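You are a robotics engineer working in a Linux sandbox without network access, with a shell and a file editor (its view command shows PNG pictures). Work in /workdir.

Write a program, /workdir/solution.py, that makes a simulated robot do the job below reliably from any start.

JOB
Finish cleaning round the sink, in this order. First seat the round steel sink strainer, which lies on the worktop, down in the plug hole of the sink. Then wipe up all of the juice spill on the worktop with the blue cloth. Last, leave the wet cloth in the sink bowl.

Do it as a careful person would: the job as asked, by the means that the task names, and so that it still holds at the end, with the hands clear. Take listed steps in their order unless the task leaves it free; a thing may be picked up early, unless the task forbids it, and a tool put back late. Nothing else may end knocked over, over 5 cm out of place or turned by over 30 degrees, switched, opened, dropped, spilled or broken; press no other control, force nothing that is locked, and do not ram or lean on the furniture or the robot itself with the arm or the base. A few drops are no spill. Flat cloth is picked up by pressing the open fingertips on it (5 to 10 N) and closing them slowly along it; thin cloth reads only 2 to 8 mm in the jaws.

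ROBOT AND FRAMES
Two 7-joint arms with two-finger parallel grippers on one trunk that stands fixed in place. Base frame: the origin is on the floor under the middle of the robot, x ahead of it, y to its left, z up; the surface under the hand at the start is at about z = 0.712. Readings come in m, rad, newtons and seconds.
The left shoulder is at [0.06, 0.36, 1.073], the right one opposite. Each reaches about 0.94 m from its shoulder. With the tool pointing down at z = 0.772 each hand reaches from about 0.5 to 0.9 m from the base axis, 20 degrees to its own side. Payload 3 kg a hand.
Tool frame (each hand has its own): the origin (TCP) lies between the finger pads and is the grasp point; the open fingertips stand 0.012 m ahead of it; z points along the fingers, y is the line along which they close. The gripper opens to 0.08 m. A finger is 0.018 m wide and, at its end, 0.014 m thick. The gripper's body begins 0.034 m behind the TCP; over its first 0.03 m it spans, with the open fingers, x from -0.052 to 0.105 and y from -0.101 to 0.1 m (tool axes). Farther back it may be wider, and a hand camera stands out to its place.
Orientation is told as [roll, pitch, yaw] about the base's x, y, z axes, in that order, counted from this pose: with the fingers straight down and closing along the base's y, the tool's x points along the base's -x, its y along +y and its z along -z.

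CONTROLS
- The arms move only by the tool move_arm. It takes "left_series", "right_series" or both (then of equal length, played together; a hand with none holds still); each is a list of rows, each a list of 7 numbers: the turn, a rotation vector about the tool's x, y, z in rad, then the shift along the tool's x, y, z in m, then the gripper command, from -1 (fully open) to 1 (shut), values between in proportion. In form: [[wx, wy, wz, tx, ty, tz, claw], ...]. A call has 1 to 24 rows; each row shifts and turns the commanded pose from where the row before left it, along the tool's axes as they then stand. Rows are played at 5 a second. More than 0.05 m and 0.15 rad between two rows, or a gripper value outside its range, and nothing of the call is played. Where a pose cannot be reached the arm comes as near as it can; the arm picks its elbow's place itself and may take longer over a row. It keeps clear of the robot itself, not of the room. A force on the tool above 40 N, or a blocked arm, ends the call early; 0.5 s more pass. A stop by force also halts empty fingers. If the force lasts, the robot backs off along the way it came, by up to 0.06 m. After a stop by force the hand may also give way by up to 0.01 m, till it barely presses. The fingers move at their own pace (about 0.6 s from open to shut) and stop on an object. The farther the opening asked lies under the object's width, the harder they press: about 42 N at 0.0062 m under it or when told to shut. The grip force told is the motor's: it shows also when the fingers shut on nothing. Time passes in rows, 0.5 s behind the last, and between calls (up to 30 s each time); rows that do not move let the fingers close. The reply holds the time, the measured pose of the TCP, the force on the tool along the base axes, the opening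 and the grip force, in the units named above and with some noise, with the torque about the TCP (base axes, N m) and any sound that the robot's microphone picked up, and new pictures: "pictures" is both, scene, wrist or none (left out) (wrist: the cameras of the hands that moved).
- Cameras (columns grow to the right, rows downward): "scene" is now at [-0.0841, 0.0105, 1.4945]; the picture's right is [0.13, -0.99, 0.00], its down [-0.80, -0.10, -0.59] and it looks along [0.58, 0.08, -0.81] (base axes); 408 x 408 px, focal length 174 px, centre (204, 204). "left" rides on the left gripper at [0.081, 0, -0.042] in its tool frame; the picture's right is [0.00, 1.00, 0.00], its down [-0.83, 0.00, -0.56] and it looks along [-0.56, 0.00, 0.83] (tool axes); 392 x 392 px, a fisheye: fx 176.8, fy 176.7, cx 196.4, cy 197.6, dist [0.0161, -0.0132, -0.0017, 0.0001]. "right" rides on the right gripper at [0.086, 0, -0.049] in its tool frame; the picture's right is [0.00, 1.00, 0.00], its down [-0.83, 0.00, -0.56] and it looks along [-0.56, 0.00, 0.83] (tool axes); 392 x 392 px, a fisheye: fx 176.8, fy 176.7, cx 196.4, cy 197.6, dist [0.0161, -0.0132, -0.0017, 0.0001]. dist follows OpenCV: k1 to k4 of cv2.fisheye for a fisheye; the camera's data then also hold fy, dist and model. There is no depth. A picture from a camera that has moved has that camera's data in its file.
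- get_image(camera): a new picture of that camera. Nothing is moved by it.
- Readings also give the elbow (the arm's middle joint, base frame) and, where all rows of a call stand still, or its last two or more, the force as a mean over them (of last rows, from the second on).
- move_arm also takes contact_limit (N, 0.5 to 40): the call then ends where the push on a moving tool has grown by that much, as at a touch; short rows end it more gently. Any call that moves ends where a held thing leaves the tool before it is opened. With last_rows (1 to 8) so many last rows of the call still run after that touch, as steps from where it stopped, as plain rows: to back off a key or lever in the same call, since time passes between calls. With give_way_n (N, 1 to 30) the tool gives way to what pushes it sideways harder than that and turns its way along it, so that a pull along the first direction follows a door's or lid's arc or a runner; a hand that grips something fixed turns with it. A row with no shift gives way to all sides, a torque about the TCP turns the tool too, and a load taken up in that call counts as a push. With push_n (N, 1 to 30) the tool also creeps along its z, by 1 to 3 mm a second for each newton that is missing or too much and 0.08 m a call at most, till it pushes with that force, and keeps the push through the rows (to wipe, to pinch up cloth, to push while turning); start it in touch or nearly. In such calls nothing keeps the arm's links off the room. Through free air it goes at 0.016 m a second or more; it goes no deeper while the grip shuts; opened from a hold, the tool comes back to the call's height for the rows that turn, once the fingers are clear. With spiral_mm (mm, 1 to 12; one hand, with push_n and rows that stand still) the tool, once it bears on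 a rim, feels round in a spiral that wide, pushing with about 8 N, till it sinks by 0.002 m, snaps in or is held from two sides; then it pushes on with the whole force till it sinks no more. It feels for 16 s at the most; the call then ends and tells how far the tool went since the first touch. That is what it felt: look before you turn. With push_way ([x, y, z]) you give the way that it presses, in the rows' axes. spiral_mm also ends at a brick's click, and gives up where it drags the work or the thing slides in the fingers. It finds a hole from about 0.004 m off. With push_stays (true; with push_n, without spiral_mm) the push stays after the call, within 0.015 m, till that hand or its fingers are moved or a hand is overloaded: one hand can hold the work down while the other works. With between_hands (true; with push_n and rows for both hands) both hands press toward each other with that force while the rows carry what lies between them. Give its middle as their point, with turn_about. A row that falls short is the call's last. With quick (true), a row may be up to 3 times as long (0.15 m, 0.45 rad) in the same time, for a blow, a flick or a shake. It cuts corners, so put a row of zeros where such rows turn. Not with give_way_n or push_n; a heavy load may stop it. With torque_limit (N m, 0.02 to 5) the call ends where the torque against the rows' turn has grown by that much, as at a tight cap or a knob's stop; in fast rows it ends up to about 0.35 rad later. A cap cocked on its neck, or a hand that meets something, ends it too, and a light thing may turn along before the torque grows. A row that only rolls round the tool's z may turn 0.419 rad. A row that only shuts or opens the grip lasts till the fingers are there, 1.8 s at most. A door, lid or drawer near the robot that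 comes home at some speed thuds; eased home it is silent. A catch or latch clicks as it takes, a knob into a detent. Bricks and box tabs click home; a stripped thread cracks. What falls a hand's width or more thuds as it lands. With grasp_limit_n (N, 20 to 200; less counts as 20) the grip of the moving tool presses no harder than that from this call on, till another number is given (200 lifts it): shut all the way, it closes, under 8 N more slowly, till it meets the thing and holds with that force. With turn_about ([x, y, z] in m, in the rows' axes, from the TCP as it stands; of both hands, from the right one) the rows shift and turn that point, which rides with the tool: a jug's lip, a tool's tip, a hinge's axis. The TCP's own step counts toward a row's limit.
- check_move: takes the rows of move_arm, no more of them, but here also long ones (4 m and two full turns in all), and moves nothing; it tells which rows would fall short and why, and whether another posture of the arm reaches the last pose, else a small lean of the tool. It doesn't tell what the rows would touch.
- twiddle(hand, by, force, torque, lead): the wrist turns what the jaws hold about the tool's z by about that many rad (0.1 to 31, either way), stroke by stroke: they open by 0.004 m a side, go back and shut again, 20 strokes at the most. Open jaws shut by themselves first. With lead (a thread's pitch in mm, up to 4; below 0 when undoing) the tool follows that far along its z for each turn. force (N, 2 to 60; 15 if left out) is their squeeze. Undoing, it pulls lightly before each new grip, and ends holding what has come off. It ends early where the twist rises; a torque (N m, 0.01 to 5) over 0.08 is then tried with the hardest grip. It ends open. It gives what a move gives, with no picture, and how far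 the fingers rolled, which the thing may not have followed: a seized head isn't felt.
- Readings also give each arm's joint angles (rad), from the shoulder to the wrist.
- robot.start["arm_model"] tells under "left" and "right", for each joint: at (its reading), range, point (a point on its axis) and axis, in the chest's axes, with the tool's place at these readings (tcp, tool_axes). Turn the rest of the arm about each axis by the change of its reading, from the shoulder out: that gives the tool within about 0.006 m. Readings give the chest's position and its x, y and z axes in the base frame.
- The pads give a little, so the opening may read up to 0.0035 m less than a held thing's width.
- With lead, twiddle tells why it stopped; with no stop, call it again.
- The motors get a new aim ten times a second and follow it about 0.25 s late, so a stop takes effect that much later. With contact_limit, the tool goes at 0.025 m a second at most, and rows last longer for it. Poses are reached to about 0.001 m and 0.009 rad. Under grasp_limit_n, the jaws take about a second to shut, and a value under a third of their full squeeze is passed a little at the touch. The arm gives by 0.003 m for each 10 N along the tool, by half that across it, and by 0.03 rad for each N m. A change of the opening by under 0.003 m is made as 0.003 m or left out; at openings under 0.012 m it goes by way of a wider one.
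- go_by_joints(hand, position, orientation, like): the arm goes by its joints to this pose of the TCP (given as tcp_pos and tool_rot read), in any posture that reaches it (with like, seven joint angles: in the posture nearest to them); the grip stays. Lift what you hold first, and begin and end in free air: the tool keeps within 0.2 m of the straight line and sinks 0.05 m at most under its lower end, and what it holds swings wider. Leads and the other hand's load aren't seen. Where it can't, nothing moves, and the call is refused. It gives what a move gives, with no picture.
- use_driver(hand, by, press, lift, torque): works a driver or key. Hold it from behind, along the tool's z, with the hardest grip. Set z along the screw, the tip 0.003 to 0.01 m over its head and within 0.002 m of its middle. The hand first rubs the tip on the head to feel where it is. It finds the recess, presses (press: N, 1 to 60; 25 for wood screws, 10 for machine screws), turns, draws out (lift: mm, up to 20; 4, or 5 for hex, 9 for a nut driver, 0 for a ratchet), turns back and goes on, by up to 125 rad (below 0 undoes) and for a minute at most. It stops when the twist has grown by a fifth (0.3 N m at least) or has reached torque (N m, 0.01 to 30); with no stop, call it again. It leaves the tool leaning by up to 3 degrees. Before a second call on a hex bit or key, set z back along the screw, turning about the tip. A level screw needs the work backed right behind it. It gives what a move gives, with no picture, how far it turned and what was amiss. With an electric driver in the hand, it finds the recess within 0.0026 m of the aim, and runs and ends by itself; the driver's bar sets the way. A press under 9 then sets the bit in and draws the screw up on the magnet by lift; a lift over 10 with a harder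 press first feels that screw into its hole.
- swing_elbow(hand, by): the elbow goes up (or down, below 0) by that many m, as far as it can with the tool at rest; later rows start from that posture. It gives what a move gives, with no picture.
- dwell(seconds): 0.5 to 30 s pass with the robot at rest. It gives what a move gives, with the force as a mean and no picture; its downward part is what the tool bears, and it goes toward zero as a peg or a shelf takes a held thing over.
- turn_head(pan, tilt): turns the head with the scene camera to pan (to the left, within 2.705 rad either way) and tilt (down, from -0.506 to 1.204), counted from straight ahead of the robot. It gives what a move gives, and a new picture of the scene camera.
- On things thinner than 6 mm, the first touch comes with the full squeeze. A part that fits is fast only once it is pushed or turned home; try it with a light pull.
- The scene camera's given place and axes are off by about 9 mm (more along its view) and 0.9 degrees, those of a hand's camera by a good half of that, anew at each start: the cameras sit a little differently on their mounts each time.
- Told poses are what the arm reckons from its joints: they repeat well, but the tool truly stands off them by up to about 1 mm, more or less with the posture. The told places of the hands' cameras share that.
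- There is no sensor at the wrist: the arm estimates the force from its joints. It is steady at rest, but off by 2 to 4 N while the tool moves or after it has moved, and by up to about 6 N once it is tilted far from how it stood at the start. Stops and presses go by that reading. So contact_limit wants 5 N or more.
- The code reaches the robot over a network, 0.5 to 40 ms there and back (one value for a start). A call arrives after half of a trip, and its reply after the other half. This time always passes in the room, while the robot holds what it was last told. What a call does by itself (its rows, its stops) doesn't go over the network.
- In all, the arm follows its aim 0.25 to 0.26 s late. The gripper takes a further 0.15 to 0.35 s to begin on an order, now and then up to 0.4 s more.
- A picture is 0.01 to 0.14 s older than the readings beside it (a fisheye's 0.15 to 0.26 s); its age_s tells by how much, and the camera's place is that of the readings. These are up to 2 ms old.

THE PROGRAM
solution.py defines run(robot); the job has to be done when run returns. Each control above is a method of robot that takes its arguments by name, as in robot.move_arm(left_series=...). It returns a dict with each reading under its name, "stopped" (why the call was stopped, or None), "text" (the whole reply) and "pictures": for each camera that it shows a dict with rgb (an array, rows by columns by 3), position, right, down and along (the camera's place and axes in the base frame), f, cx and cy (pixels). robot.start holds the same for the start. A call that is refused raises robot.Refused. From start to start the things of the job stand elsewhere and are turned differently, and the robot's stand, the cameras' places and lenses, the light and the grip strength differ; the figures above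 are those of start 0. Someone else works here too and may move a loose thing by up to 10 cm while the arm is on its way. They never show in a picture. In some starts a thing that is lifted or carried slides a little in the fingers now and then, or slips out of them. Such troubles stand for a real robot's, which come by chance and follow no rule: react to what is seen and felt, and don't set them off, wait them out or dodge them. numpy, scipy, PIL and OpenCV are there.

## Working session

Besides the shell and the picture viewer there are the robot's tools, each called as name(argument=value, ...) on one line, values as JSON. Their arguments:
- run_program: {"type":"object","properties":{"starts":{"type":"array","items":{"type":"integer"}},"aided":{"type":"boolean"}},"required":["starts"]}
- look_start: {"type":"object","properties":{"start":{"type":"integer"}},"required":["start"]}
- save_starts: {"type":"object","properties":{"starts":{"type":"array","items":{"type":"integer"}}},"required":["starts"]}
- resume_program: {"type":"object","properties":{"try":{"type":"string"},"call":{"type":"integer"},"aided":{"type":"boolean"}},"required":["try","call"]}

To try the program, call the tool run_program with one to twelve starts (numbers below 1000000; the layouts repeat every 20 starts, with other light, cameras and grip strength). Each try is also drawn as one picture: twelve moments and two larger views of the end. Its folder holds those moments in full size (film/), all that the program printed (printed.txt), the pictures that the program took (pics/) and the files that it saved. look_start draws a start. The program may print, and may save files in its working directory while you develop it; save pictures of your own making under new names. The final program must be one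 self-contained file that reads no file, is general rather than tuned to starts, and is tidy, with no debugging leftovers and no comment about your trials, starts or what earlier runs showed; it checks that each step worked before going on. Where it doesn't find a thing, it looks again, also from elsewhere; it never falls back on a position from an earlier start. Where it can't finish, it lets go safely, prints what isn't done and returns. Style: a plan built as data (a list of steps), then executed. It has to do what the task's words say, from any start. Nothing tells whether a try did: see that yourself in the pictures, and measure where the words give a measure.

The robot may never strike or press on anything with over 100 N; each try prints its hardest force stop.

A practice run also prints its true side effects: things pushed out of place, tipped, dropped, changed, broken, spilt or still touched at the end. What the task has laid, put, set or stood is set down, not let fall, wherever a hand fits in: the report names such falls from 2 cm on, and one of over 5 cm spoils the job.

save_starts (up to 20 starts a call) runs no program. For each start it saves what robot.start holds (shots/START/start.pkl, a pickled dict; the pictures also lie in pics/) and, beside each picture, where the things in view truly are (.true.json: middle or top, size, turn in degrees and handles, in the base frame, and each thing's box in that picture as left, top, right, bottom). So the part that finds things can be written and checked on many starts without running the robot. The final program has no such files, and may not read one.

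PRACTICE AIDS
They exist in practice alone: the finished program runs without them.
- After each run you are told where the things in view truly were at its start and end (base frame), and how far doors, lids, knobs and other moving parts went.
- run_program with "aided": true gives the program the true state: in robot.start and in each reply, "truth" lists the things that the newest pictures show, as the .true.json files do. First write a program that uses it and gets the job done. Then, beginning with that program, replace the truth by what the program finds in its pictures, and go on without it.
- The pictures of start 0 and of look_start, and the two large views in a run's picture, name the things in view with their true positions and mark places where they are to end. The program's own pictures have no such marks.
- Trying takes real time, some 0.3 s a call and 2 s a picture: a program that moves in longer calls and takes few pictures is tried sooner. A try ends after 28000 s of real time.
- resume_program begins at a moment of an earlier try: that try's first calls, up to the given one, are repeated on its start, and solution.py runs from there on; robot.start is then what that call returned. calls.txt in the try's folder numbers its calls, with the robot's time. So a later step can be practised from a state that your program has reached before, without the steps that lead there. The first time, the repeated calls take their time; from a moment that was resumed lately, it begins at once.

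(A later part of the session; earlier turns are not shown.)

```bash
cd /workdir && sed -n 330,760p main.py
```

```text
        stopped = self.play(self.rows([(x, y, z) for x, y in places], None, 0.015), push_n=WIPE_N)
        if stopped:
            raise Setback(stopped)

    def look(self):
        """A picture taken at rest, with the camera's place corrected as far as it is known."""
        self.readings.update(self.robot.dwell(seconds=0.5))
        pic = dict(self.robot.get_image(camera=self.side)["pictures"][self.side])
        pic["position"] = pic["position"] + self.axes @ self.camera_shift
        return pic

    def look_down_on(self, place, z):
        """A picture from over a place, or from as near to that as the arm reaches."""
        shoulder = SHOULDER[self.side]
        way = np.asarray(place)[:2] + (0.6 * CAMERA_BACK, 0) - shoulder
        self.travel(shoulder + way * min(1, REACH / np.linalg.norm(way)), z, 0.0)
        return self.look()

    def measure(self, ring, guess, foot, z, yaw, lean=0.0):
        """The true middle of a ring, from two looks with the wrist turned in between.

        The error in the camera's place turns with the wrist while the ring stays, so both are found.
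        """
        equations, sights = [], []
        for turn in sorted((-0.7, 0.7), key=lambda t: abs(yaw + t - self.yaw)):
            self.travel(viewpoint(guess, yaw, lean), z, yaw + turn, lean)
            pic = self.look()
            fit = fit_ring(pic, ring, guess, foot)
            if fit is None:
                raise Setback("no round edge shows under the hand")
            guess, radius = fit
            sight = pic["position"] + (guess - pic["position"]) * ring.radius / radius
            sights.append(sight - (0, 0, foot + ring.rise))
            equations.append(np.hstack([np.eye(3)[:, :2], -self.axes]))
        solved = np.linalg.lstsq(np.vstack(equations), np.concatenate(sights), rcond=None)[0]
        if np.linalg.norm(self.camera_shift + solved[2:]) > 0.035:
            self.camera_shift = np.zeros(3)
            raise Setback("the two looks disagree")
        self.camera_shift = self.camera_shift + solved[2:]
        return np.array([*solved[:2], foot])

    def park(self):
        if np.linalg.norm(self.position - PARK[self.side]) > 0.02:
            self.travel(PARK[self.side], PARK[self.side][2], 0.0)


# --------------------------------------------------------------------------------------------- job

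class Job:
    """What is known of the things, and the steps of the plan. A step that fails raises Setback."""

    def __init__(self, robot):
        readings = dict(robot.start)
        self.left, self.right = Hand(robot, "left", readings), Hand(robot, "right", readings)
        self.hole = None            # middle of the plug hole
        self.spill = None           # points of the juice that is still to be wiped
        self.free_places = None     # points of the bare worktop, each with its clearance
        self.strainer = None        # middle of the strainer's foot, as last seen or felt
        self.cloth = None           # middle of the cloth, as last seen or felt
        self.seated = self.wiped = False

    def use(self, hand):
        """Get the other hand out of this one's way."""
        (self.right if hand is self.left else self.left).park()
        return hand

    def inside_bowl(self, places):
        """How far places lie inside the bowl's wall; below 0 outside it."""
        past = abs(np.asarray(places)[..., :2] - self.hole[:2] - BOWL_MIDDLE) - (BOWL_HALF_SIZE - BOWL_CORNER)
        return BOWL_CORNER - np.linalg.norm(np.maximum(past, 0), axis=-1) - np.minimum(past.max(-1), 0)

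    def yaw_in_bowl(self, hand, place):
        """The yaw that leaves the gripper's body the most room beside the bowl's wall."""
        def room(yaw):
            return self.inside_bowl(place[:2] + GRIPPER_OUTLINE @ tool_axes(0, 0, yaw)[:2, :2].T).min()

        bearing = hand.bearing(place)
        yaw = max(bearing + np.linspace(-1.9, 1.9, 39), key=lambda y: min(room(y), 0.03) - 0.002 * abs(y - bearing))
        if room(yaw) < -0.012:
            raise Setback("the hand doesn't fit beside the bowl's wall")
        return yaw

    def on_worktop(self, places):
        x, y = np.moveaxis(np.asarray(places)[..., :2] - self.hole[:2], -1, 0)
        return (self.inside_bowl(places) < 0) & (x > WORKTOP_X[0]) & (x < WORKTOP_X[1]) & (y < WORKTOP_LEFT)

    def beside_sink(self, places):
        """Whether places lie on the worktop, clear of its front edge and to the left of the sink."""
        x, y = np.moveaxis(np.asarray(places)[..., :2] - self.hole[:2], -1, 0)
        return self.on_worktop(places) & (x > WORKTOP_X[0] + 0.02) & (y > SINK_LEFT_EDGE + 0.015)

    def on_surface(self, places, z):
        """Whether places lie on the surface at that height: the worktop or the bowl's floor."""
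        return self.on_worktop(places) if z == WORKTOP_Z else self.inside_bowl(places) > 0.02

    def lookouts(self, spots, last=None):
        """Places to look down on; where the thing was met before, that place and those near it come first."""
        places = [self.hole[:2] + spot for spot in spots]
        return places if last is None else sorted([last[:2], *places], key=lambda p: distance(p, last))

    # The plug hole and the spill

    def find_plug_hole(self):
        hand = self.use(self.right)
        for lookout in HOLE_LOOKOUTS:
            view = TopView(hand.look_down_on(lookout, 1.05), np.add(lookout, (0.15, 0)), 0.3,
                           HOLE_FLOOR_Z + FLANGE.rise, 0.002)
            for guess in view.peaks(view.roundness(view.edges(0.02), 0.040, 0.060), 0.45, 1):
                self.hole = hand.measure(FLANGE, guess, HOLE_FLOOR_Z, WORKTOP_Z - 0.005, 0.1)
                return
        raise Setback("the plug hole isn't in sight")

    def find_spill(self):
        hand = self.use(self.left)
        for lookout in self.lookouts(WORKTOP_SPOTS):
            view = TopView(hand.look_down_on(lookout, 1.10), lookout, 0.3, WORKTOP_Z, 0.002)
            on_top = view.seen & self.beside_sink(view.xy)
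            bright, warm = worktop_colours(view, on_top)
            puddles = view.patches(on_top & (warm > 0.3) & (bright > -0.8), 3e-4)
            if puddles and not (view.grow(puddles[0], 0.01) & ~view.seen).any():
                self.spill = view.xy[view.grow(puddles[0], 0.003)]
                room = view.clearance(on_top & (abs(warm) < 0.1) & (bright > -0.6))
                self.free_places = view.xy[room > 0], room[room > 0]
                return
        raise Setback("the spill isn't in sight")

    # The strainer

    def sight_strainer(self, pic, around):
        """Round things in a picture as (slot score, foot), the most like an upright strainer first."""
        found = []
        for foot in (WORKTOP_Z, BOWL_FLOOR_Z):
            view = TopView(pic, around, 0.3, foot + RIM.rise, 0.002)
            score = view.roundness(view.edges(0.03), 0.035, 0.043) * self.on_surface(view.xy, foot)
            found += [match_slots(pic, place, foot) for place in view.peaks(score, 0.2, 3)]
        return sorted(found, key=lambda f: -f[0])

    def shows_seated(self, hand):
        hand.travel(self.hole, WORKTOP_Z - 0.005, 0.0)
        score, place = match_slots(hand.look(), self.hole, HOLE_FLOOR_Z, 0.016)
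        return score > 0.45 and distance(place, self.hole) < 0.011

    def find_strainer(self):
        if self.strainer is not None and self.inside_bowl(self.strainer) > 0:
            self.seated = self.shows_seated(self.use(self.right))
            if self.seated:
                return
        for lookout in self.lookouts(WORKTOP_SPOTS + SINK_SPOTS, self.strainer):
            over_bowl = self.inside_bowl(lookout) > 0
            hand = self.use(self.right if lookout[1] < self.hole[1] + 0.28 else self.left)
            found = self.sight_strainer(hand.look_down_on(lookout, 0.92 if over_bowl else 1.06), lookout)
            if found and found[0][0] > 0.33:
                self.strainer = found[0][1]
                return
        raise Setback("no upright strainer is in sight")

    def pick_strainer(self, hand):
        """Take the strainer by its knob."""
        foot = self.strainer[2]
        yaw = 0.6 * hand.bearing(self.strainer)
        lean = NEAR_LEAN if distance(self.strainer, SHOULDER[hand.side]) < NEAR else 0.0
        hand.open(KNOB_APPROACH)
        place = self.strainer = hand.measure(RIM, self.strainer, foot, max(foot + 0.095, WORKTOP_Z), yaw, lean)
        if foot < WORKTOP_Z:
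            yaw = self.yaw_in_bowl(hand, place)
        hand.move(viewpoint(place, yaw, lean), hand.position[2], yaw)
        hand.approach(hand.position, foot + 0.075)
        fit = fit_ring(hand.look(), RIM, place, foot)
        if fit is None or distance(fit[0], place) > 0.005:
            raise Setback("the strainer has moved")
        if hand.lower(place, (foot if foot == WORKTOP_Z else HOLE_FLOOR_Z) + KNOB_GRASP_RISE):
            hand.move(place, hand.position[2] + 0.008)
        hand.shut()
        if not hand.holds(KNOB_WIDTHS):
            raise Setback("the fingers missed the knob")

    def carry_strainer(self, hand, place, z, yaw=None):
        try:
            hand.move(place, z, yaw, step=0.03)
        finally:
            self.strainer = np.append(hand.position[:2], self.strainer[2])
        if not hand.holds(KNOB_WIDTHS):
            raise Setback("the strainer slipped out of the fingers")

    def relay_strainer(self):
        if self.seated or self.right.reaches(self.strainer) or self.inside_bowl(self.strainer) > 0:
            return
        places, room = self.free_places
        worth = np.minimum(room, 0.07) - 0.1 * distance(places, SHOULDER["right"])
        usable = (room > 0.045) & (distance(places, SHOULDER["right"]) < REACH - 0.01)
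        if not usable.any():
            raise Setback("there is no free place that both hands reach")
        place = places[np.argmax(np.where(usable, worth, -np.inf))]
        hand = self.use(self.left)
        self.pick_strainer(hand)
        standing, z = WORKTOP_Z + KNOB_GRASP_RISE, hand.position[2] + 0.018
        self.carry_strainer(hand, hand.position, z)
        self.carry_strainer(hand, place, z)
        if not hand.lower(place, standing - 0.008) or not hand.holds(KNOB_WIDTHS):
            raise Setback("the strainer didn't touch down")
        hand.open(KNOB_RELEASE)
        hand.move(viewpoint(place, hand.yaw, hand.lean), standing + 0.06, step=0.02)
        fit = fit_ring(hand.look(), RIM, place, WORKTOP_Z)
        if fit is None:
            raise Setback("the strainer isn't where it was set down")
        self.strainer = np.append(fit[0][:2], WORKTOP_Z)

    def seat_strainer(self):
        if self.seated:
            return
        hand = self.use(self.right)
        self.pick_strainer(hand)
        z = max(hand.position[2], self.strainer[2] + KNOB_GRASP_RISE) + 0.025
        self.carry_strainer(hand, hand.position, z)
        self.carry_strainer(hand, self.hole, z, 0.0 if z > WORKTOP_Z else None)
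        self.carry_strainer(hand, self.hole, BOWL_FLOOR_Z + KNOB_GRASP_RISE + 0.005)
        self.feel_into_hole(hand)
        hand.open(KNOB_RELEASE)
        hand.rise(BOWL_FLOOR_Z + 0.06, step=0.015)
        self.seated = self.shows_seated(hand)
        if not self.seated:
            raise Setback("the strainer doesn't sit in the plug hole")

    def feel_into_hole(self, hand):
        """Lower the strainer to the hole's floor; where the hole's edge stops it, yield to its push."""
        place, seat_z = self.hole[:2], HOLE_FLOOR_Z + KNOB_GRASP_RISE
        for _ in range(5):
            unloaded = hand.read("ft_force")[:2]
            hand.lower(place, seat_z - 0.008)
            if hand.position[2] < seat_z + 0.003 or not hand.holds(KNOB_WIDTHS):
                return
            push = hand.read("ft_force")[:2] - unloaded
            place = place + 0.003 * push / max(np.linalg.norm(push), 0.5)
            hand.move(place, hand.position[2] + 0.004)

    # The cloth

    def sight_cloth(self, pic, around):
        """Points of the cloth and the height of the surface that they lie on, or None."""
        for z in (WORKTOP_Z, BOWL_FLOOR_Z):
            view = TopView(pic, around, 0.35, z + 0.01, 0.002)
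            for patch in view.patches(cloth_cells(view) & self.on_surface(view.xy, z), 0.002):
                return view.xy[patch], z
        return None

    def find_cloth(self):
        hand = self.use(self.left)
        for lookout in self.lookouts(SINK_SPOTS[:2] + WORKTOP_SPOTS, self.cloth):
            found = self.sight_cloth(hand.look_down_on(lookout, 1.06), lookout)
            if found:
                self.cloth = found[0].mean(0)
                return
        raise Setback("the cloth isn't in sight")

    def pick_cloth(self):
        """Pinch the cloth in its middle, with the fingers closing along its length."""
        hand = self.left
        hand.open(OPEN)
        found = self.sight_cloth(hand.look_down_on(self.cloth, TRAVEL_Z), self.cloth)
        if found is None:
            raise Setback("the cloth has moved")
        points, z = found
        place = self.cloth = points.mean(0)
        along_x, along_y = np.linalg.eigh(np.cov(points.T))[1][:, 1]
        yaw = -np.arctan(along_x / (along_y or 1e-9)) if z == WORKTOP_Z else self.yaw_in_bowl(hand, place)
        hand.move(place, TRAVEL_Z, yaw)
        hand.move(place, WORKTOP_Z + 0.07)
        if z < WORKTOP_Z:
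            hand.approach(place, z + 0.09)
        view = TopView(hand.look(), place, abs(points - place).max() + 0.25, z + 0.01, 0.002)
        cells = tuple(view.cells(points).T)
        if cloth_cells(view)[cells].sum() < 0.7 * view.seen[cells].sum():
            raise Setback("the cloth has moved")
        if not hand.lower(place, z + 0.005):
            raise Setback("the fingertips didn't touch the cloth")
        hand.pinch()
        if not hand.holds(CLOTH_WIDTHS):
            raise Setback("the pinch caught no cloth")
        self.carry_cloth(hand.position, CLOTH_CARRY_Z)

    def carry_cloth(self, place, z, yaw=None):
        try:
            self.left.move(place, z, yaw, step=0.03)
        finally:
            self.cloth = self.left.position[:2]
        if not self.left.holds(CLOTH_WIDTHS):
            raise Setback("the cloth slipped out of the fingers")

    def strokes(self):
        """Strokes over the juice and well past it: its middle, then each side, then the middle again."""
        low, high = self.spill.min(0), self.spill.max(0)
        near = max(low[0] - 0.06, self.hole[0] - 0.26)
        far = min(high[0] + 0.06, self.hole[0] + 0.10)
        middle = (low[1] + high[1]) / 2
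        right = max(low[1], self.hole[1] + SINK_LEFT_EDGE + 0.05)
        lanes = [max(y, right) for y in (middle, high[1], right, middle)]
        way = [(near - 0.02, lanes[0])]
        for count, y in enumerate(lanes):
            ends = (near, far) if count % 2 == 0 else (far, near)
            way += [(x, y) for x in ends]
        return way

    def juice_left(self, area):
        """Points where juice still shows round a wiped area, seen strip by strip beside the held cloth."""
        hand, middle, points = self.left, area.mean(0), []
        for y in np.arange(area[:, 1].max() + 0.13, area[:, 1].min() + 0.06, -0.10):
            self.carry_cloth((middle[0] + 0.03, y), 1.06, CLOTH_ASIDE_YAW)
            pic = hand.look()
            view = TopView(pic, middle, np.ptp(area, axis=0).max() / 2 + 0.12, WORKTOP_Z, 0.001)
            on_top = view.seen & self.beside_sink(view.xy) & ~behind_held_cloth(view, pic, hand)
            if not on_top.any():
                raise Setback("the wiped area is out of sight")
            warm = worktop_colours(view, on_top)[1]
            points += [view.xy[patch] for patch in view.patches(on_top & (warm > 0.07), 2e-5)]
        return np.vstack(points) if points else None

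    def wipe_spill(self):
        if self.wiped:
            return
        hand, area = self.left, self.spill
        for _ in range(4):
            way = self.strokes()
            self.carry_cloth(way[0], CLOTH_CARRY_Z, 0.0)
            self.carry_cloth(way[0], WORKTOP_Z + CLOTH_PAD + 0.015)
            hand.lower(way[0], WORKTOP_Z + 0.01)
            try:
                hand.rub(way[1:])
            finally:
                self.cloth = hand.position[:2]
            self.carry_cloth(hand.position, CLOTH_CARRY_Z)
            left = self.juice_left(area)
            if left is None:
                self.wiped = True
                return
            self.spill = left
        raise Setback("juice still shows on the worktop")

    def leave_cloth(self):
        hand = self.left
        place = self.hole[:2] + CLOTH_SPOT
        self.carry_cloth(place, CLOTH_CARRY_Z, CLOTH_ASIDE_YAW)
        self.carry_cloth(place, BOWL_FLOOR_Z + CLOTH_PAD + 0.03)
        if hand.lower(place, BOWL_FLOOR_Z + CLOTH_PAD):
            hand.move(place, hand.position[2] + 0.004)
        hand.open(OPEN)
        hand.rise(TRAVEL_Z, step=0.025)
        hand.move(place, TRAVEL_Z + 0.03, 0.0)
        view = TopView(hand.look(), place, 0.35, WORKTOP_Z, 0.002)
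        cloth, inside = cloth_cells(view), self.inside_bowl(view.xy) > -0.015
        if not view.patches(cloth & inside, 5e-4) or view.patches(cloth & ~inside & self.on_worktop(view.xy), 2e-4):
            raise Setback("the cloth doesn't lie wholly in the bowl")

    # The hands

    def let_go(self):
        """Set down whatever a hand holds, open it and lift it clear."""
        for hand in (self.left, self.right):
            if hand.claw < 1.0:
                continue
            if hand.read("opening") > CLOTH_WIDTHS[0]:
                hand.lower(hand.position, HOLE_FLOOR_Z)
            hand.open(min(OPEN, float(hand.read("opening")) + 0.009))
            hand.rise(max(hand.position[2] + 0.05, WORKTOP_Z + 0.06), step=0.02)

    def clear_hands(self):
        self.left.park()
        self.right.park()


# -------------------------------------------------------------------------------------------- plan

# After a setback the plan goes on from the step named in `again_from`, or repeats the step itself.
Step = namedtuple("Step", "name action tries again_from", defaults=(3, None))

PLAN = [
    Step("find the plug hole", Job.find_plug_hole),
    Step("find the spill", Job.find_spill),
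    Step("find the strainer", Job.find_strainer, 2),
    Step("bring the strainer within the right hand's reach", Job.relay_strainer, 8, "find the strainer"),
    Step("seat the strainer in the plug hole", Job.seat_strainer, 8, "find the strainer"),
    Step("find the cloth", Job.find_cloth, 2),
    Step("pick up the cloth", Job.pick_cloth, 8, "find the cloth"),
    Step("wipe up the spill", Job.wipe_spill, 5, "find the cloth"),
    Step("leave the cloth in the bowl", Job.leave_cloth, 4, "find the cloth"),
]


def attempt(robot, name, action):
    try:
        action()
        return True
    except (Setback, robot.Refused) as trouble:
        print(f"{name}: {trouble}")
        return False


def run(robot):
    job, names, setbacks, index = Job(robot), [step.name for step in PLAN], Counter(), 0
    while index < len(PLAN):
        step = PLAN[index]
        if attempt(robot, step.name, partial(step.action, job)):
            index += 1
            continue
        attempt(robot, "let go", job.let_go)
        setbacks[step.name] += 1
        if setbacks[step.name] >= step.tries:
            break
        index = names.index(step.again_from or step.name)
    attempt(robot, "take the hands clear", job.clear_hands)
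    if index < len(PLAN):
        print("Not done: " + "; ".join(names[index:]))
    else:
        print("Done: the strainer is seated, the spill is wiped up and the cloth lies in the bowl.")
```

```bash
cd /workdir && sed -n 760,1200p main.py
```

```text
(no output)
```

```bash
cd /workdir && cp main.py solution.py && python3 -c "import solution; print(len(solution.PLAN))" && awk '{ if (length($0) > 120) print FILENAME": "FNR": "length($0) }' solution.py; ls runs | tail -5
```

```text
9
015_start53
015_start57
015_start69
015_start73
015_start93
```

run_program(starts=[1012,1013,1014,1015,1016,1017,1018,1019,1000,1001])

```text
start 1012: the program ran to its end; ended at 182 s after 113 calls; force stops 0; side effects: none; picture: runs/016_start1012/film.png
truly, at the start (base frame, m): sink strainer middle [0.399, 0.396, 0.865], turned 139.0 degrees; plug hole top [0.658, -0.15, 0.682], turned -90.0 degrees; blue cloth middle [0.394, -0.003, 0.856], its own corners [[0.345, 0.11, 0.851], [0.347, 0.092, 0.86], [0.361, 0.107, 0.857], [0.359, 0.102, 0.855]], 27% lying open; sink bowl top [0.675, -0.117, 0.712], turned -90.0 degrees; tap spout middle [0.829, -0.318, 1.123], turned to 0.0 degrees (shut 0.0, open 100.0)
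truly, at the end (base frame, m): sink strainer middle [0.658, -0.149, 0.697], turned 106.0 degrees; plug hole top [0.658, -0.15, 0.682], turned -90.0 degrees; blue cloth middle [0.583, -0.038, 0.731], its own corners [[0.571, -0.09, 0.711], [0.515, -0.067, 0.726], [0.509, -0.048, 0.713], [0.549, -0.067, 0.711]], 14% lying open; sink bowl top [0.675, -0.117, 0.712], turned -90.0 degrees; sponge middle [0.705, 0.895, 0.866]
truly, parts that move: tap spout turns from 0 (shut) to 100 (open) degrees: 0 at the start, 0 to 0 on the way, 0 at the end; tap lever turns from 0 (shut) to 24 (open) degrees: -0 at the start, -0 to -0 on the way, -0 at the end
seat the strainer in the plug hole: no round edge shows under the hand
Done: the strainer is seated, the spill is wiped up and the cloth lies in the bowl.

start 1013: the program ran to its end; ended at 174 s after 115 calls; force stops 0; side effects: none; picture: runs/016_start1013/film.png
truly, at the start (base frame, m): sink strainer middle [0.32, 0.46, 0.865], turned -94.0 degrees; plug hole top [0.608, -0.25, 0.682], turned -90.0 degrees; blue cloth middle [0.344, -0.103, 0.856], its own corners [[0.295, 0.01, 0.851], [0.297, -0.008, 0.86], [0.311, 0.007, 0.857], [0.309, 0.002, 0.855]], 27% lying open; sink bowl top [0.626, -0.217, 0.712], turned -90.0 degrees; tap spout middle [0.779, -0.418, 1.123], turned to 0.0 degrees (shut 0.0, open 100.0); tap lever middle [0.77, -0.451, 0.944], turned to -0.0 degrees (shut 0.0, open 24.0); tissue middle [0.892, 0.171, 0.955], its own corners [[0.866, 0.239, 0.929], [0.895, 0.133, 0.927], [0.884, 0.116, 1.025], [0.905, 0.236, 0.972]], 24% lying open; tissue box lid middle [0.892, 0.168, 0.954], turned -90.0 degrees; tissue box middle [0.892, 0.168, 0.903], turned -90.0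 degrees
truly, at the end (base frame, m): sink strainer middle [0.609, -0.251, 0.697], turned -133.0 degrees; plug hole top [0.608, -0.25, 0.682], turned -90.0 degrees; blue cloth middle [0.546, -0.143, 0.731], its own corners [[0.547, -0.203, 0.71], [0.467, -0.168, 0.716], [0.459, -0.151, 0.713], [0.534, -0.182, 0.71]], 17% lying open; sink bowl top [0.626, -0.217, 0.712], turned -90.0 degrees; sponge middle [0.655, 0.795, 0.866]; tap spout middle [0.779, -0.418, 1.123], turned to 0.0 degrees (shut 0.0, open 100.0); tap lever middle [0.77, -0.451, 0.944], turned to -0.0 degrees (shut 0.0, open 24.0); sink plug middle [0.61, 0.93, 0.873], turned -90.0 degrees
truly, parts that move: tap spout turns from 0 (shut) to 100 (open) degrees: 0 at the start, 0 to 0 on the way, 0 at the end; tap lever turns from 0 (shut) to 24 (open) degrees: -0 at the start, -0 to -0 on the way, -0 at the end
Done: the strainer is seated, the spill is wiped up and the cloth lies in the bowl.

start 1014: the program ran to its end; ended at 159 s after 103 calls; force stops 0; side effects: none; picture: runs/016_start1014/film.png
truly, at the start (base frame, m): sink strainer middle [0.599, 0.304, 0.865], turned 29.0 degrees; plug hole top [0.658, -0.2, 0.682], turned -90.0 degrees; blue cloth middle [0.394, -0.053, 0.856], its own corners [[0.345, 0.06, 0.851], [0.347, 0.042, 0.86], [0.361, 0.057, 0.857], [0.359, 0.052, 0.855]], 27% lying open; sink bowl top [0.675, -0.167, 0.712], turned -90.0 degrees; tap spout middle [0.829, -0.368, 1.123], turned to 0.0 degrees (shut 0.0, open 100.0); tap lever middle [0.82, -0.401, 0.944], turned to -0.0 degrees (shut 0.0, open 24.0)
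truly, at the end (base frame, m): sink strainer middle [0.658, -0.2, 0.697], turned -3.0 degrees; plug hole top [0.658, -0.2, 0.682], turned -90.0 degrees; blue cloth middle [0.629, -0.101, 0.73], its own corners [[0.591, -0.146, 0.71], [0.584, -0.136, 0.715], [0.586, -0.134, 0.71], [0.602, -0.137, 0.712]], 14% lying open; sink bowl top [0.675, -0.167, 0.712], turned -90.0 degrees; sponge middle [0.705, 0.845, 0.866]; tap spout middle [0.829, -0.368, 1.123], turned to 0.0 degrees (shut 0.0, open 100.0); tap lever middle [0.82, -0.401, 0.944], turned to -0.0 degrees (shut 0.0, open 24.0)
truly, parts that move: tap spout turns from 0 (shut) to 100 (open) degrees: 0 at the start, 0 to 0 on the way, 0 at the end; tap lever turns from 0 (shut) to 24 (open) degrees: -0 at the start, -0 to -0 on the way, -0 at the end
Done: the strainer is seated, the spill is wiped up and the cloth lies in the bowl.

start 1015: the program ran to its end; ended at 161 s after 103 calls; force stops 0; side effects: none; picture: runs/016_start1015/film.png
truly, at the start (base frame, m): sink strainer middle [0.442, 0.309, 0.865], turned 78.0 degrees; plug hole top [0.608, -0.25, 0.682], turned -90.0 degrees; blue cloth middle [0.344, -0.103, 0.856], its own corners [[0.295, 0.01, 0.851], [0.297, -0.008, 0.86], [0.311, 0.007, 0.857], [0.309, 0.002, 0.855]], 27% lying open; sink bowl top [0.626, -0.217, 0.712], turned -90.0 degrees; tap spout middle [0.779, -0.418, 1.123], turned to 0.0 degrees (shut 0.0, open 100.0); tissue middle [0.892, 0.171, 0.955], its own corners [[0.866, 0.239, 0.929], [0.895, 0.133, 0.927], [0.884, 0.116, 1.025], [0.905, 0.236, 0.972]], 24% lying open; tissue box lid middle [0.892, 0.168, 0.954], turned -90.0 degrees; tap lever middle [0.77, -0.451, 0.944], turned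 to -0.0 degrees (shut 0.0, open 24.0); tissue box middle [0.892, 0.168, 0.903], turned -90.0 degrees
truly, at the end (base frame, m): sink strainer middle [0.607, -0.25, 0.697], turned 43.0 degrees; plug hole top [0.608, -0.25, 0.682], turned -90.0 degrees; blue cloth middle [0.576, -0.155, 0.729], its own corners [[0.538, -0.199, 0.71], [0.506, -0.176, 0.711], [0.534, -0.182, 0.711], [0.537, -0.185, 0.71]], 15% lying open; sink bowl top [0.626, -0.217, 0.712], turned -90.0 degrees; sponge middle [0.655, 0.795, 0.866]; tap spout middle [0.779, -0.418, 1.123], turned to 0.0 degrees (shut 0.0, open 100.0); tap lever middle [0.77, -0.451, 0.944], turned to -0.0 degrees (shut 0.0, open 24.0); sink plug middle [0.61, 0.93, 0.873], turned -90.0 degrees
truly, parts that move: tap spout turns from 0 (shut) to 100 (open) degrees: 0 at the start, 0 to 0 on the way, 0 at the end; tap lever turns from 0 (shut) to 24 (open) degrees: -0 at the start, -0 to -0 on the way, -0 at the end
Done: the strainer is seated, the spill is wiped up and the cloth lies in the bowl.

start 1016: the program ran to its end; ended at 163 s after 103 calls; force stops 0; side effects: none; picture: runs/016_start1016/film.png
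truly, at the start (base frame, m): sink strainer middle [0.591, 0.481, 0.865], turned 99.0 degrees; plug hole top [0.658, -0.2, 0.682], turned -90.0 degrees; blue cloth middle [0.394, -0.053, 0.856], its own corners [[0.345, 0.06, 0.851], [0.347, 0.042, 0.86], [0.361, 0.057, 0.857], [0.359, 0.052, 0.855]], 27% lying open; sink bowl top [0.676, -0.167, 0.712], turned -90.0 degrees; tissue middle [0.942, 0.221, 0.955], its own corners [[0.916, 0.289, 0.929], [0.945, 0.183, 0.927], [0.934, 0.166, 1.025], [0.955, 0.286, 0.972]], 24% lying open; tissue box lid middle [0.942, 0.218, 0.954], turned -90.0 degrees; tap spout middle [0.829, -0.368, 1.123], turned to 0.0 degrees (shut 0.0, open 100.0); tissue box middle [0.942, 0.218, 0.903], turned -90.0 degrees; tap lever middle [0.82, -0.401, 0.944], turned to -0.0 degrees (shut 0.0, open 24.0)
truly, at the end (base frame, m): sink strainer middle [0.656, -0.2, 0.697], turned 67.0 degrees; plug hole top [0.658, -0.2, 0.682], turned -90.0 degrees; blue cloth middle [0.641, -0.107, 0.729], its own corners [[0.594, -0.153, 0.71], [0.582, -0.137, 0.71], [0.581, -0.127, 0.71], [0.605, -0.142, 0.712]], 17% lying open; sink bowl top [0.676, -0.167, 0.712], turned -90.0 degrees; sponge middle [0.705, 0.845, 0.866]; tap spout middle [0.829, -0.368, 1.123], turned to 0.0 degrees (shut 0.0, open 100.0); tap lever middle [0.82, -0.401, 0.944], turned to -0.0 degrees (shut 0.0, open 24.0)
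truly, parts that move: tap spout turns from 0 (shut) to 100 (open) degrees: 0 at the start, 0 to 0 on the way, 0 at the end; tap lever turns from 0 (shut) to 24 (open) degrees: -0 at the start, -0 to -0 on the way, -0 at the end
Done: the strainer is seated, the spill is wiped up and the cloth lies in the bowl.

start 1017: the program ran to its end; ended at 193 s after 134 calls; force stops 0; side effects: none; picture: runs/016_start1017/film.png
truly, at the start (base frame, m): sink strainer middle [0.482, 0.388, 0.865], turned -13.0 degrees; plug hole top [0.608, -0.15, 0.682], turned -90.0 degrees; blue cloth middle [0.344, -0.003, 0.856], its own corners [[0.295, 0.11, 0.851], [0.297, 0.092, 0.86], [0.311, 0.107, 0.857], [0.309, 0.102, 0.855]], 27% lying open; sink bowl top [0.626, -0.117, 0.712], turned -90.0 degrees; tap spout middle [0.779, -0.318, 1.123], turned to 0.0 degrees (shut 0.0, open 100.0); tap lever middle [0.77, -0.351, 0.944], turned to -0.0 degrees (shut 0.0, open 24.0); tissue middle [0.892, 0.271, 0.955], its own corners [[0.866, 0.339, 0.929], [0.895, 0.233, 0.927], [0.884, 0.216, 1.025], [0.905, 0.336, 0.972]], 24% lying open; tissue box lid middle [0.892, 0.268, 0.954], turned -90.0 degrees
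truly, at the end (base frame, m): sink strainer middle [0.605, -0.15, 0.697], turned -36.0 degrees; plug hole top [0.608, -0.15, 0.682], turned -90.0 degrees; blue cloth middle [0.579, -0.055, 0.729], its own corners [[0.531, -0.097, 0.71], [0.53, -0.092, 0.718], [0.533, -0.081, 0.715], [0.539, -0.086, 0.713]], 14% lying open; sink bowl top [0.626, -0.117, 0.712], turned -90.0 degrees; tap lever middle [0.77, -0.351, 0.944], turned to -0.0 degrees (shut 0.0, open 24.0); tap spout middle [0.779, -0.318, 1.123], turned to 0.0 degrees (shut 0.0, open 100.0); sponge middle [0.655, 0.895, 0.866]
truly, parts that move: tap spout turns from 0 (shut) to 100 (open) degrees: 0 at the start, 0 to 0 on the way, 0 at the end; tap lever turns from 0 (shut) to 24 (open) degrees: -0 at the start, -0 to -0 on the way, -0 at the end
bring the strainer within the right hand's reach: stopped in row 7 (left hand): the held thing left the tool; the commanded pose is now the measured one
Done: the strainer is seated, the spill is wiped up and the cloth lies in the bowl.

start 1018: the program ran to its end; ended at 141 s after 79 calls; force stops 0; side effects: none; picture: runs/016_start1018/film.png
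truly, at the start (base frame, m): sink strainer middle [0.459, 0.17, 0.865], turned 36.0 degrees; plug hole top [0.708, -0.15, 0.682], turned -90.0 degrees; blue cloth middle [0.444, -0.003, 0.856], its own corners [[0.395, 0.11, 0.851], [0.397, 0.092, 0.86], [0.411, 0.107, 0.857], [0.409, 0.102, 0.855]], 27% lying open; sink bowl top [0.726, -0.117, 0.712], turned -90.0 degrees; tap spout middle [0.879, -0.318, 1.123], turned to 0.0 degrees (shut 0.0, open 100.0); tap lever middle [0.87, -0.351, 0.944], turned to -0.0 degrees (shut 0.0, open 24.0)
truly, at the end (base frame, m): sink strainer middle [0.708, -0.148, 0.697], turned 53.0 degrees; plug hole top [0.708, -0.15, 0.682], turned -90.0 degrees; blue cloth middle [0.675, -0.054, 0.727], its own corners [[0.641, -0.106, 0.71], [0.58, -0.066, 0.712], [0.638, -0.082, 0.712], [0.644, -0.09, 0.713]], 19% lying open; sink bowl top [0.726, -0.117, 0.712], turned -90.0 degrees
truly, parts that move: tap spout turns from 0 (shut) to 100 (open) degrees: 0 at the start, 0 to 0 on the way, 0 at the end; tap lever turns from 0 (shut) to 24 (open) degrees: -0 at the start, -0 to -0 on the way, -0 at the end
seat the strainer in the plug hole: stopped in row 6 (right hand): the held thing left the tool; the commanded pose is now the measured one
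Done: the strainer is seated, the spill is wiped up and the cloth lies in the bowl.

start 1019: the program ran to its end; ended at 216 s after 141 calls; force stops 0; side effects: none; picture: runs/016_start1019/film.png
truly, at the start (base frame, m): sink strainer middle [0.483, 0.331, 0.865], turned -114.0 degrees; plug hole top [0.658, -0.15, 0.682], turned -90.0 degrees; blue cloth middle [0.394, -0.003, 0.856], its own corners [[0.345, 0.11, 0.851], [0.347, 0.092, 0.86], [0.361, 0.107, 0.857], [0.359, 0.102, 0.855]], 27% lying open; sink bowl top [0.675, -0.117, 0.712], turned -90.0 degrees; tap spout middle [0.829, -0.318, 1.123], turned to 0.0 degrees (shut 0.0, open 100.0); tap lever middle [0.82, -0.351, 0.944], turned to -0.0 degrees (shut 0.0, open 24.0)
truly, at the end (base frame, m): sink strainer middle [0.657, -0.151, 0.697], turned -145.0 degrees; plug hole top [0.658, -0.15, 0.682], turned -90.0 degrees; blue cloth middle [0.62, -0.051, 0.729], its own corners [[0.593, -0.097, 0.71], [0.519, -0.049, 0.713], [0.6, -0.084, 0.713], [0.602, -0.083, 0.716]], 19% lying open; sink bowl top [0.675, -0.117, 0.712], turned -90.0 degrees; sponge middle [0.705, 0.895, 0.866]
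truly, parts that move: tap spout turns from 0 (shut) to 100 (open) degrees: 0 at the start, 0 to 0 on the way, 0 at the end; tap lever turns from 0 (shut) to 24 (open) degrees: -0 at the start, -0 to -0 on the way, -0 at the end
bring the strainer within the right hand's reach: the strainer has moved
seat the strainer in the plug hole: stopped in row 1 (right hand): the held thing left the tool; the commanded pose is now the measured one
Done: the strainer is seated, the spill is wiped up and the cloth lies in the bowl.

start 1000: the program ran to its end; ended at 179 s after 118 calls; force stops 0; side effects: none; picture: runs/016_start1000/film.png
truly, at the start (base frame, m): sink strainer middle [0.505, 0.427, 0.865], turned 92.0 degrees; plug hole top [0.658, -0.15, 0.682], turned -90.0 degrees; blue cloth middle [0.394, -0.003, 0.856], its own corners [[0.345, 0.11, 0.851], [0.347, 0.092, 0.86], [0.361, 0.107, 0.857], [0.359, 0.102, 0.855]], 27% lying open; sink bowl top [0.675, -0.117, 0.712], turned -90.0 degrees; tap spout middle [0.829, -0.318, 1.123], turned to 0.0 degrees (shut 0.0, open 100.0); tap lever middle [0.82, -0.351, 0.944], turned to -0.0 degrees (shut 0.0, open 24.0); tissue middle [0.942, 0.271, 0.955], its own corners [[0.916, 0.339, 0.929], [0.945, 0.233, 0.927], [0.934, 0.216, 1.025], [0.955, 0.336, 0.972]], 24% lying open; tissue box lid middle [0.942, 0.268, 0.954], turned -91.0 degrees
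truly, at the end (base frame, m): sink strainer middle [0.658, -0.152, 0.697], turned 58.0 degrees; plug hole top [0.658, -0.15, 0.682], turned -90.0 degrees; blue cloth middle [0.611, -0.055, 0.731], its own corners [[0.598, -0.105, 0.71], [0.514, -0.052, 0.713], [0.59, -0.082, 0.71], [0.604, -0.089, 0.712]], 19% lying open; sink bowl top [0.675, -0.117, 0.712], turned -90.0 degrees; sponge middle [0.705, 0.895, 0.866]
truly, parts that move: tap spout turns from 0 (shut) to 100 (open) degrees: 0 at the start, 0 to 0 on the way, 0 at the end; tap lever turns from 0 (shut) to 24 (open) degrees: -0 at the start, -0 to -0 on the way, -0 at the end
bring the strainer within the right hand's reach: the strainer has moved
Done: the strainer is seated, the spill is wiped up and the cloth lies in the bowl.

start 1001: the program ran to its end; ended at 165 s after 103 calls; force stops 0; side effects: none; picture: runs/016_start1001/film.png
truly, at the start (base frame, m): sink strainer middle [0.645, 0.323, 0.865], turned 83.0 degrees; plug hole top [0.658, -0.2, 0.682], turned -90.0 degrees; blue cloth middle [0.394, -0.053, 0.856], its own corners [[0.345, 0.06, 0.851], [0.347, 0.042, 0.86], [0.361, 0.057, 0.857], [0.359, 0.052, 0.855]], 27% lying open; sink bowl top [0.675, -0.167, 0.712], turned -90.0 degrees; tap spout middle [0.829, -0.368, 1.123], turned to 0.0 degrees (shut 0.0, open 100.0); tissue middle [0.942, 0.221, 0.955], its own corners [[0.916, 0.289, 0.929], [0.945, 0.183, 0.927], [0.934, 0.166, 1.025], [0.955, 0.286, 0.972]], 24% lying open; tissue box lid middle [0.942, 0.218, 0.954], turned -91.0 degrees; tap lever middle [0.82, -0.401, 0.944], turned to -0.0 degrees (shut 0.0, open 24.0); tissue box middle [0.942, 0.218, 0.903], turned -91.0 degrees
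truly, at the end (base frame, m): sink strainer middle [0.657, -0.201, 0.697], turned 41.0 degrees; plug hole top [0.658, -0.2, 0.682], turned -90.0 degrees; blue cloth middle [0.614, -0.1, 0.731], its own corners [[0.59, -0.145, 0.71], [0.515, -0.1, 0.713], [0.591, -0.128, 0.71], [0.601, -0.134, 0.712]], 18% lying open; sink bowl top [0.675, -0.167, 0.712], turned -90.0 degrees; sponge middle [0.705, 0.845, 0.866]; tap lever middle [0.82, -0.401, 0.944], turned to -0.0 degrees (shut 0.0, open 24.0); tap spout middle [0.829, -0.368, 1.123], turned to 0.0 degrees (shut 0.0, open 100.0)
truly, parts that move: tap spout turns from 0 (shut) to 100 (open) degrees: 0 at the start, 0 to 0 on the way, 0 at the end; tap lever turns from 0 (shut) to 24 (open) degrees: -0 at the start, -0 to -0 on the way, -0 at the end
Done: the strainer is seated, the spill is wiped up and the cloth lies in the bowl.
```

View /workdir/runs/016_start1018/film.png

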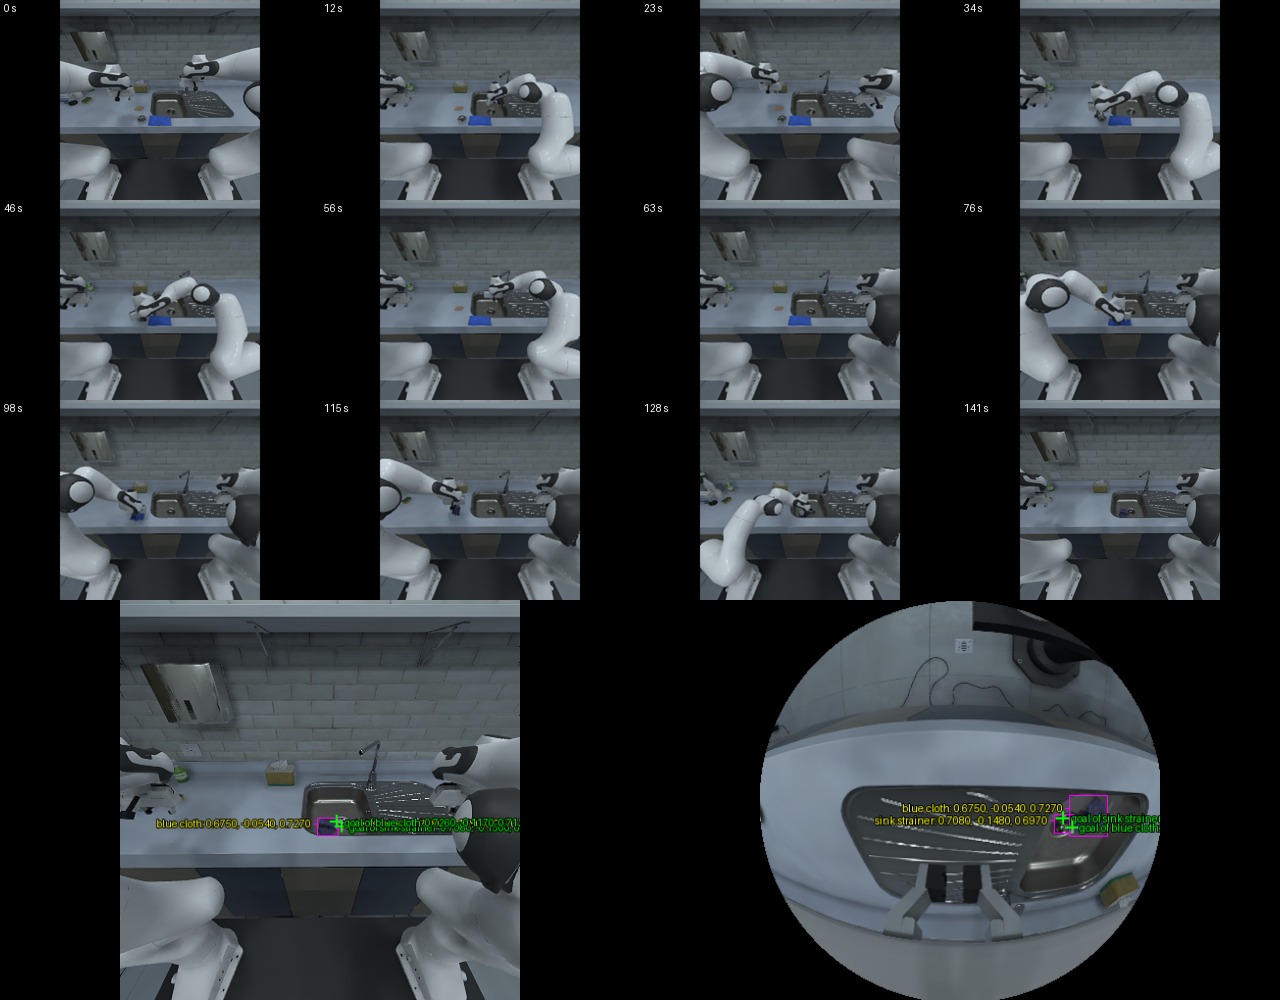

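```bash
cd /workdir && cat dev.py && cat chk2.py && ls runs/016_start1018 runs/016_start1018/pics runs/016_start1018/film && cut -c1-200 runs/016_start1018/calls.txt
```

```text
import numpy as np, cv2, json, pickle, glob
def load(png):
    d=json.load(open(png[:-4]+'.json')); d={k:(np.array(v) if isinstance(v,list) else v) for k,v in d.items()}
    d['rgb']=cv2.imread(png)[:,:,::-1].copy(); return d
def project(pic,P):
    d=np.asarray(P,float)-pic['position']
    x,y,z=d@pic['right'],d@pic['down'],d@pic['along']
    if pic.get('model')=='fisheye':
        r=np.hypot(x,y)+1e-12; t=np.arctan2(r,z); k=pic['dist']
        s=t*(1+k[0]*t**2+k[1]*t**4+k[2]*t**6+k[3]*t**8)/r
    else: s=1/np.maximum(z,1e-6)
    return np.stack([pic['cx']+pic['f']*x*s,pic['cy']+pic.get('fy',pic['f'])*y*s],-1)
def top(pic,c,half,z,res,grid=0.05):
    n=int(2*half/res); o=(np.arange(n)-(n-1)/2)*res
    X,Y=np.meshgrid(c[0]-o,c[1]-o,indexing='ij')
    uv=project(pic,np.stack([X,Y,np.full_like(X,z)],-1)).astype(np.float32)
    im=cv2.remap(pic['rgb'],uv[...,0],uv[...,1],cv2.INTER_CUBIC)[:,:,::-1].copy()
    if grid:
        for a in np.arange(-2,2,grid):
            i=int(round((c[0]-a)/res+(n-1)/2)); j=int(round((c[1]-a)/res+(n-1)/2))
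            if 0<=i<n: im[i,::4]=(0,255,255); cv2.putText(im,'%.2f'%a,(0,i),0,0.35,(0,255,0))
            if 0<=j<n: im[::4,j]=(0,255,255); cv2.putText(im,'%.2f'%a,(j,10),0,0.35,(0,255,0))
    return im
def truth(i):
    T={}
    for f in glob.glob(f'shots/{i}/pics/*.true.json'):
        for t in json.load(open(f))['things']: T[t['name']]=t
    return T
def resid(pic,c,half=0.16,res=0.0008):
    im=top(pic,c,half,0.85,res,0).astype(np.float32)
    g=cv2.GaussianBlur(im,(0,0),2.5)+1
    ch=np.log(g[...,2]/g[...,0]); ch-=np.median(ch)
    a=np.clip(128+ch*1000,0,255).astype(np.uint8)
    b=top(pic,c,half,0.85,res,0.05).astype(np.float32); m=np.median(b); b=np.clip((b-m)*3+128,0,255).astype(np.uint8)
    return np.vstack([b,cv2.cvtColor(a,cv2.COLOR_GRAY2BGR)])
def dataset(pat='runs/007_start*'):
    out=[]
    for d in sorted(glob.glob(pat)):
        try:
            for e in pickle.load(open(d+'/data.pkl','rb')): e['run']=d.split('/')[-1]; out.append(e)
        except FileNotFoundError: pass
    return out
def sheet(ims,cols,out='v/a.png'):
    ims=list(ims)
    while len(ims)%cols: ims.append(ims[0]*0)
    cv2.imwrite(out,np.vstack([np.hstack(ims[i:i+cols]) for i in range(0,len(ims),cols)]))
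def gam(im): return (255*(np.clip(im,0,255)/255.)**0.65).astype(np.uint8)
import sys,pickle,re,glob,numpy as np,cv2,dev,main as M
ims=[]
for d in sorted(sum([glob.glob(a) for a in sys.argv[1:]],[])):
    D=pickle.load(open(d+'/data.pkl','rb')); log=open(d+'/log.txt').read()
    hole=np.array([float(x) for x in re.search(r'measure .*-> \[(.*)\]',log).group(1).split()])
    W=[e for e in D if e['step']=='wipe up the spill']
    e=W[-1]; c=hole[:2]+(-0.087,0.38)
    class R: start={}
    J=M.Job(R); J.hole=hole
    class H: position=e['p']; axes=e['R']
    v=M.TopView(e['pic'],c,0.17,0.85,0.001); on=v.seen&J.beside_sink(v.xy)&~M.behind_held_cloth(v,e['pic'],H)
    w=M.worktop_colours(v,on)[1]
    area=(abs(v.xy[...,0]-c[0])<0.12)&(abs(v.xy[...,1]-c[1])<0.09)
    print(d,'rounds',len(W),'cover %.2f'%on[area].mean(),'warm max %.3f'%w[on].max(),'in area %.3f'%w[on&area].max())
    im=dev.resid(e['pic'],c,0.17,0.001); m=on[::-1,::-1][:340,:340].astype(np.uint8)
    cs,_=cv2.findContours(m,cv2.RETR_LIST,cv2.CHAIN_APPROX_NONE); cv2.drawContours(im,cs,-1,(0,0,255),1)
    ims.append(im)
dev.sheet(ims,4)
runs/016_start1018:
calls.txt
film
film.png
pics
printed.txt
solution.py

runs/016_start1018/film:
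00_0s.png
01_12s.png
02_23s.png
03_34s.png
04_46s.png
05_56s.png
06_63s.png
07_76s.png
08_98s.png
09_115s.png
10_128s.png
11_141s.png

runs/016_start1018/pics:
000_left.json
000_left.png
000_right.json
000_right.png
000_scene.json
000_scene.png
004_right.json
004_right.png
009_right.json
009_right.png
013_right.json
013_right.png
019_left.json
019_left.png
023_left.json
023_left.png
031_right.json
031_right.png
034_right.json
034_right.png
039_right.json
039_right.png
052_right.json
052_right.png
058_left.json
058_left.png
062_left.json
062_left.png
066_left.json
066_left.png
084_left.json
084_left.png
088_left.json
088_left.png
098_left.json
098_left.png
1 2.3 s move_arm
2 3.4 s move_arm
3 4.4 s dwell
4 4.5 s get_image
5 6.2 s move_arm
6 7.5 s move_arm
7 8.5 s dwell
8 8.5 s get_image
9 11.6 s move_arm
10 12.6 s dwell
11 12.6 s get_image
12 14.2 s move_arm
13 17.1 s move_arm
14 20.6 s move_arm
15 21.6 s dwell
16 21.6 s get_image
17 23.3 s move_arm
18 24.3 s dwell
19 24.3 s get_image
20 27.2 s move_arm
21 28.5 s move_arm
22 32.6 s move_arm
23 33.5 s move_arm
24 34.5 s dwell
25 34.5 s get_image
26 37.2 s move_arm
27 38.2 s dwell
28 38.2 s get_image
29 40.0 s move_arm
30 41.8 s move_arm
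31 42.8 s dwell
32 42.8 s get_image
33 45.6 s move_arm
34 46.7 s move_arm
35 47.4 s move_arm
36 50.7 s move_arm
37 52.6 s move_arm
38 53.7 s move_arm
39 56.0 s move_arm
40 57.1 s move_arm
41 58.1 s dwell
42 58.1 s get_image
43 59.4 s move_arm
44 62.5 s move_arm
45 66.2 s move_arm
46 67.2 s dwell
47 67.2 s get_image
48 68.4 s move_arm
49 69.4 s dwell
50 69.4 s get_image
51 70.3 s move_arm
52 71.3 s move_arm
53 72.3 s dwell
54 72.3 s get_image
55 75.9 s move_arm
56 91.6 s move_arm
57 92.9 s move_arm
58 95.0 s move_arm
59 96.1 s move_arm
60 98.2 s move_arm
61 103.3 s move_arm
62 108.4 s move_arm
63 113.5 s move_arm
64 114.8 s move_arm
65 117.6 s move_arm
66 118.6 s dwell
67 118.6 s get_image
68 119.9 s move_arm
69 120.9 s dwell
70 120.9 s get_image
71 124.1 s move_arm
72 126.0 s move_arm
73 128.1 s move_arm
74 129.8 s move_arm
75 132.3 s move_arm
76 134.8 s move_arm
77 135.8 s dwell
78 135.8 s get_image
79 140.8 s move_arm
```

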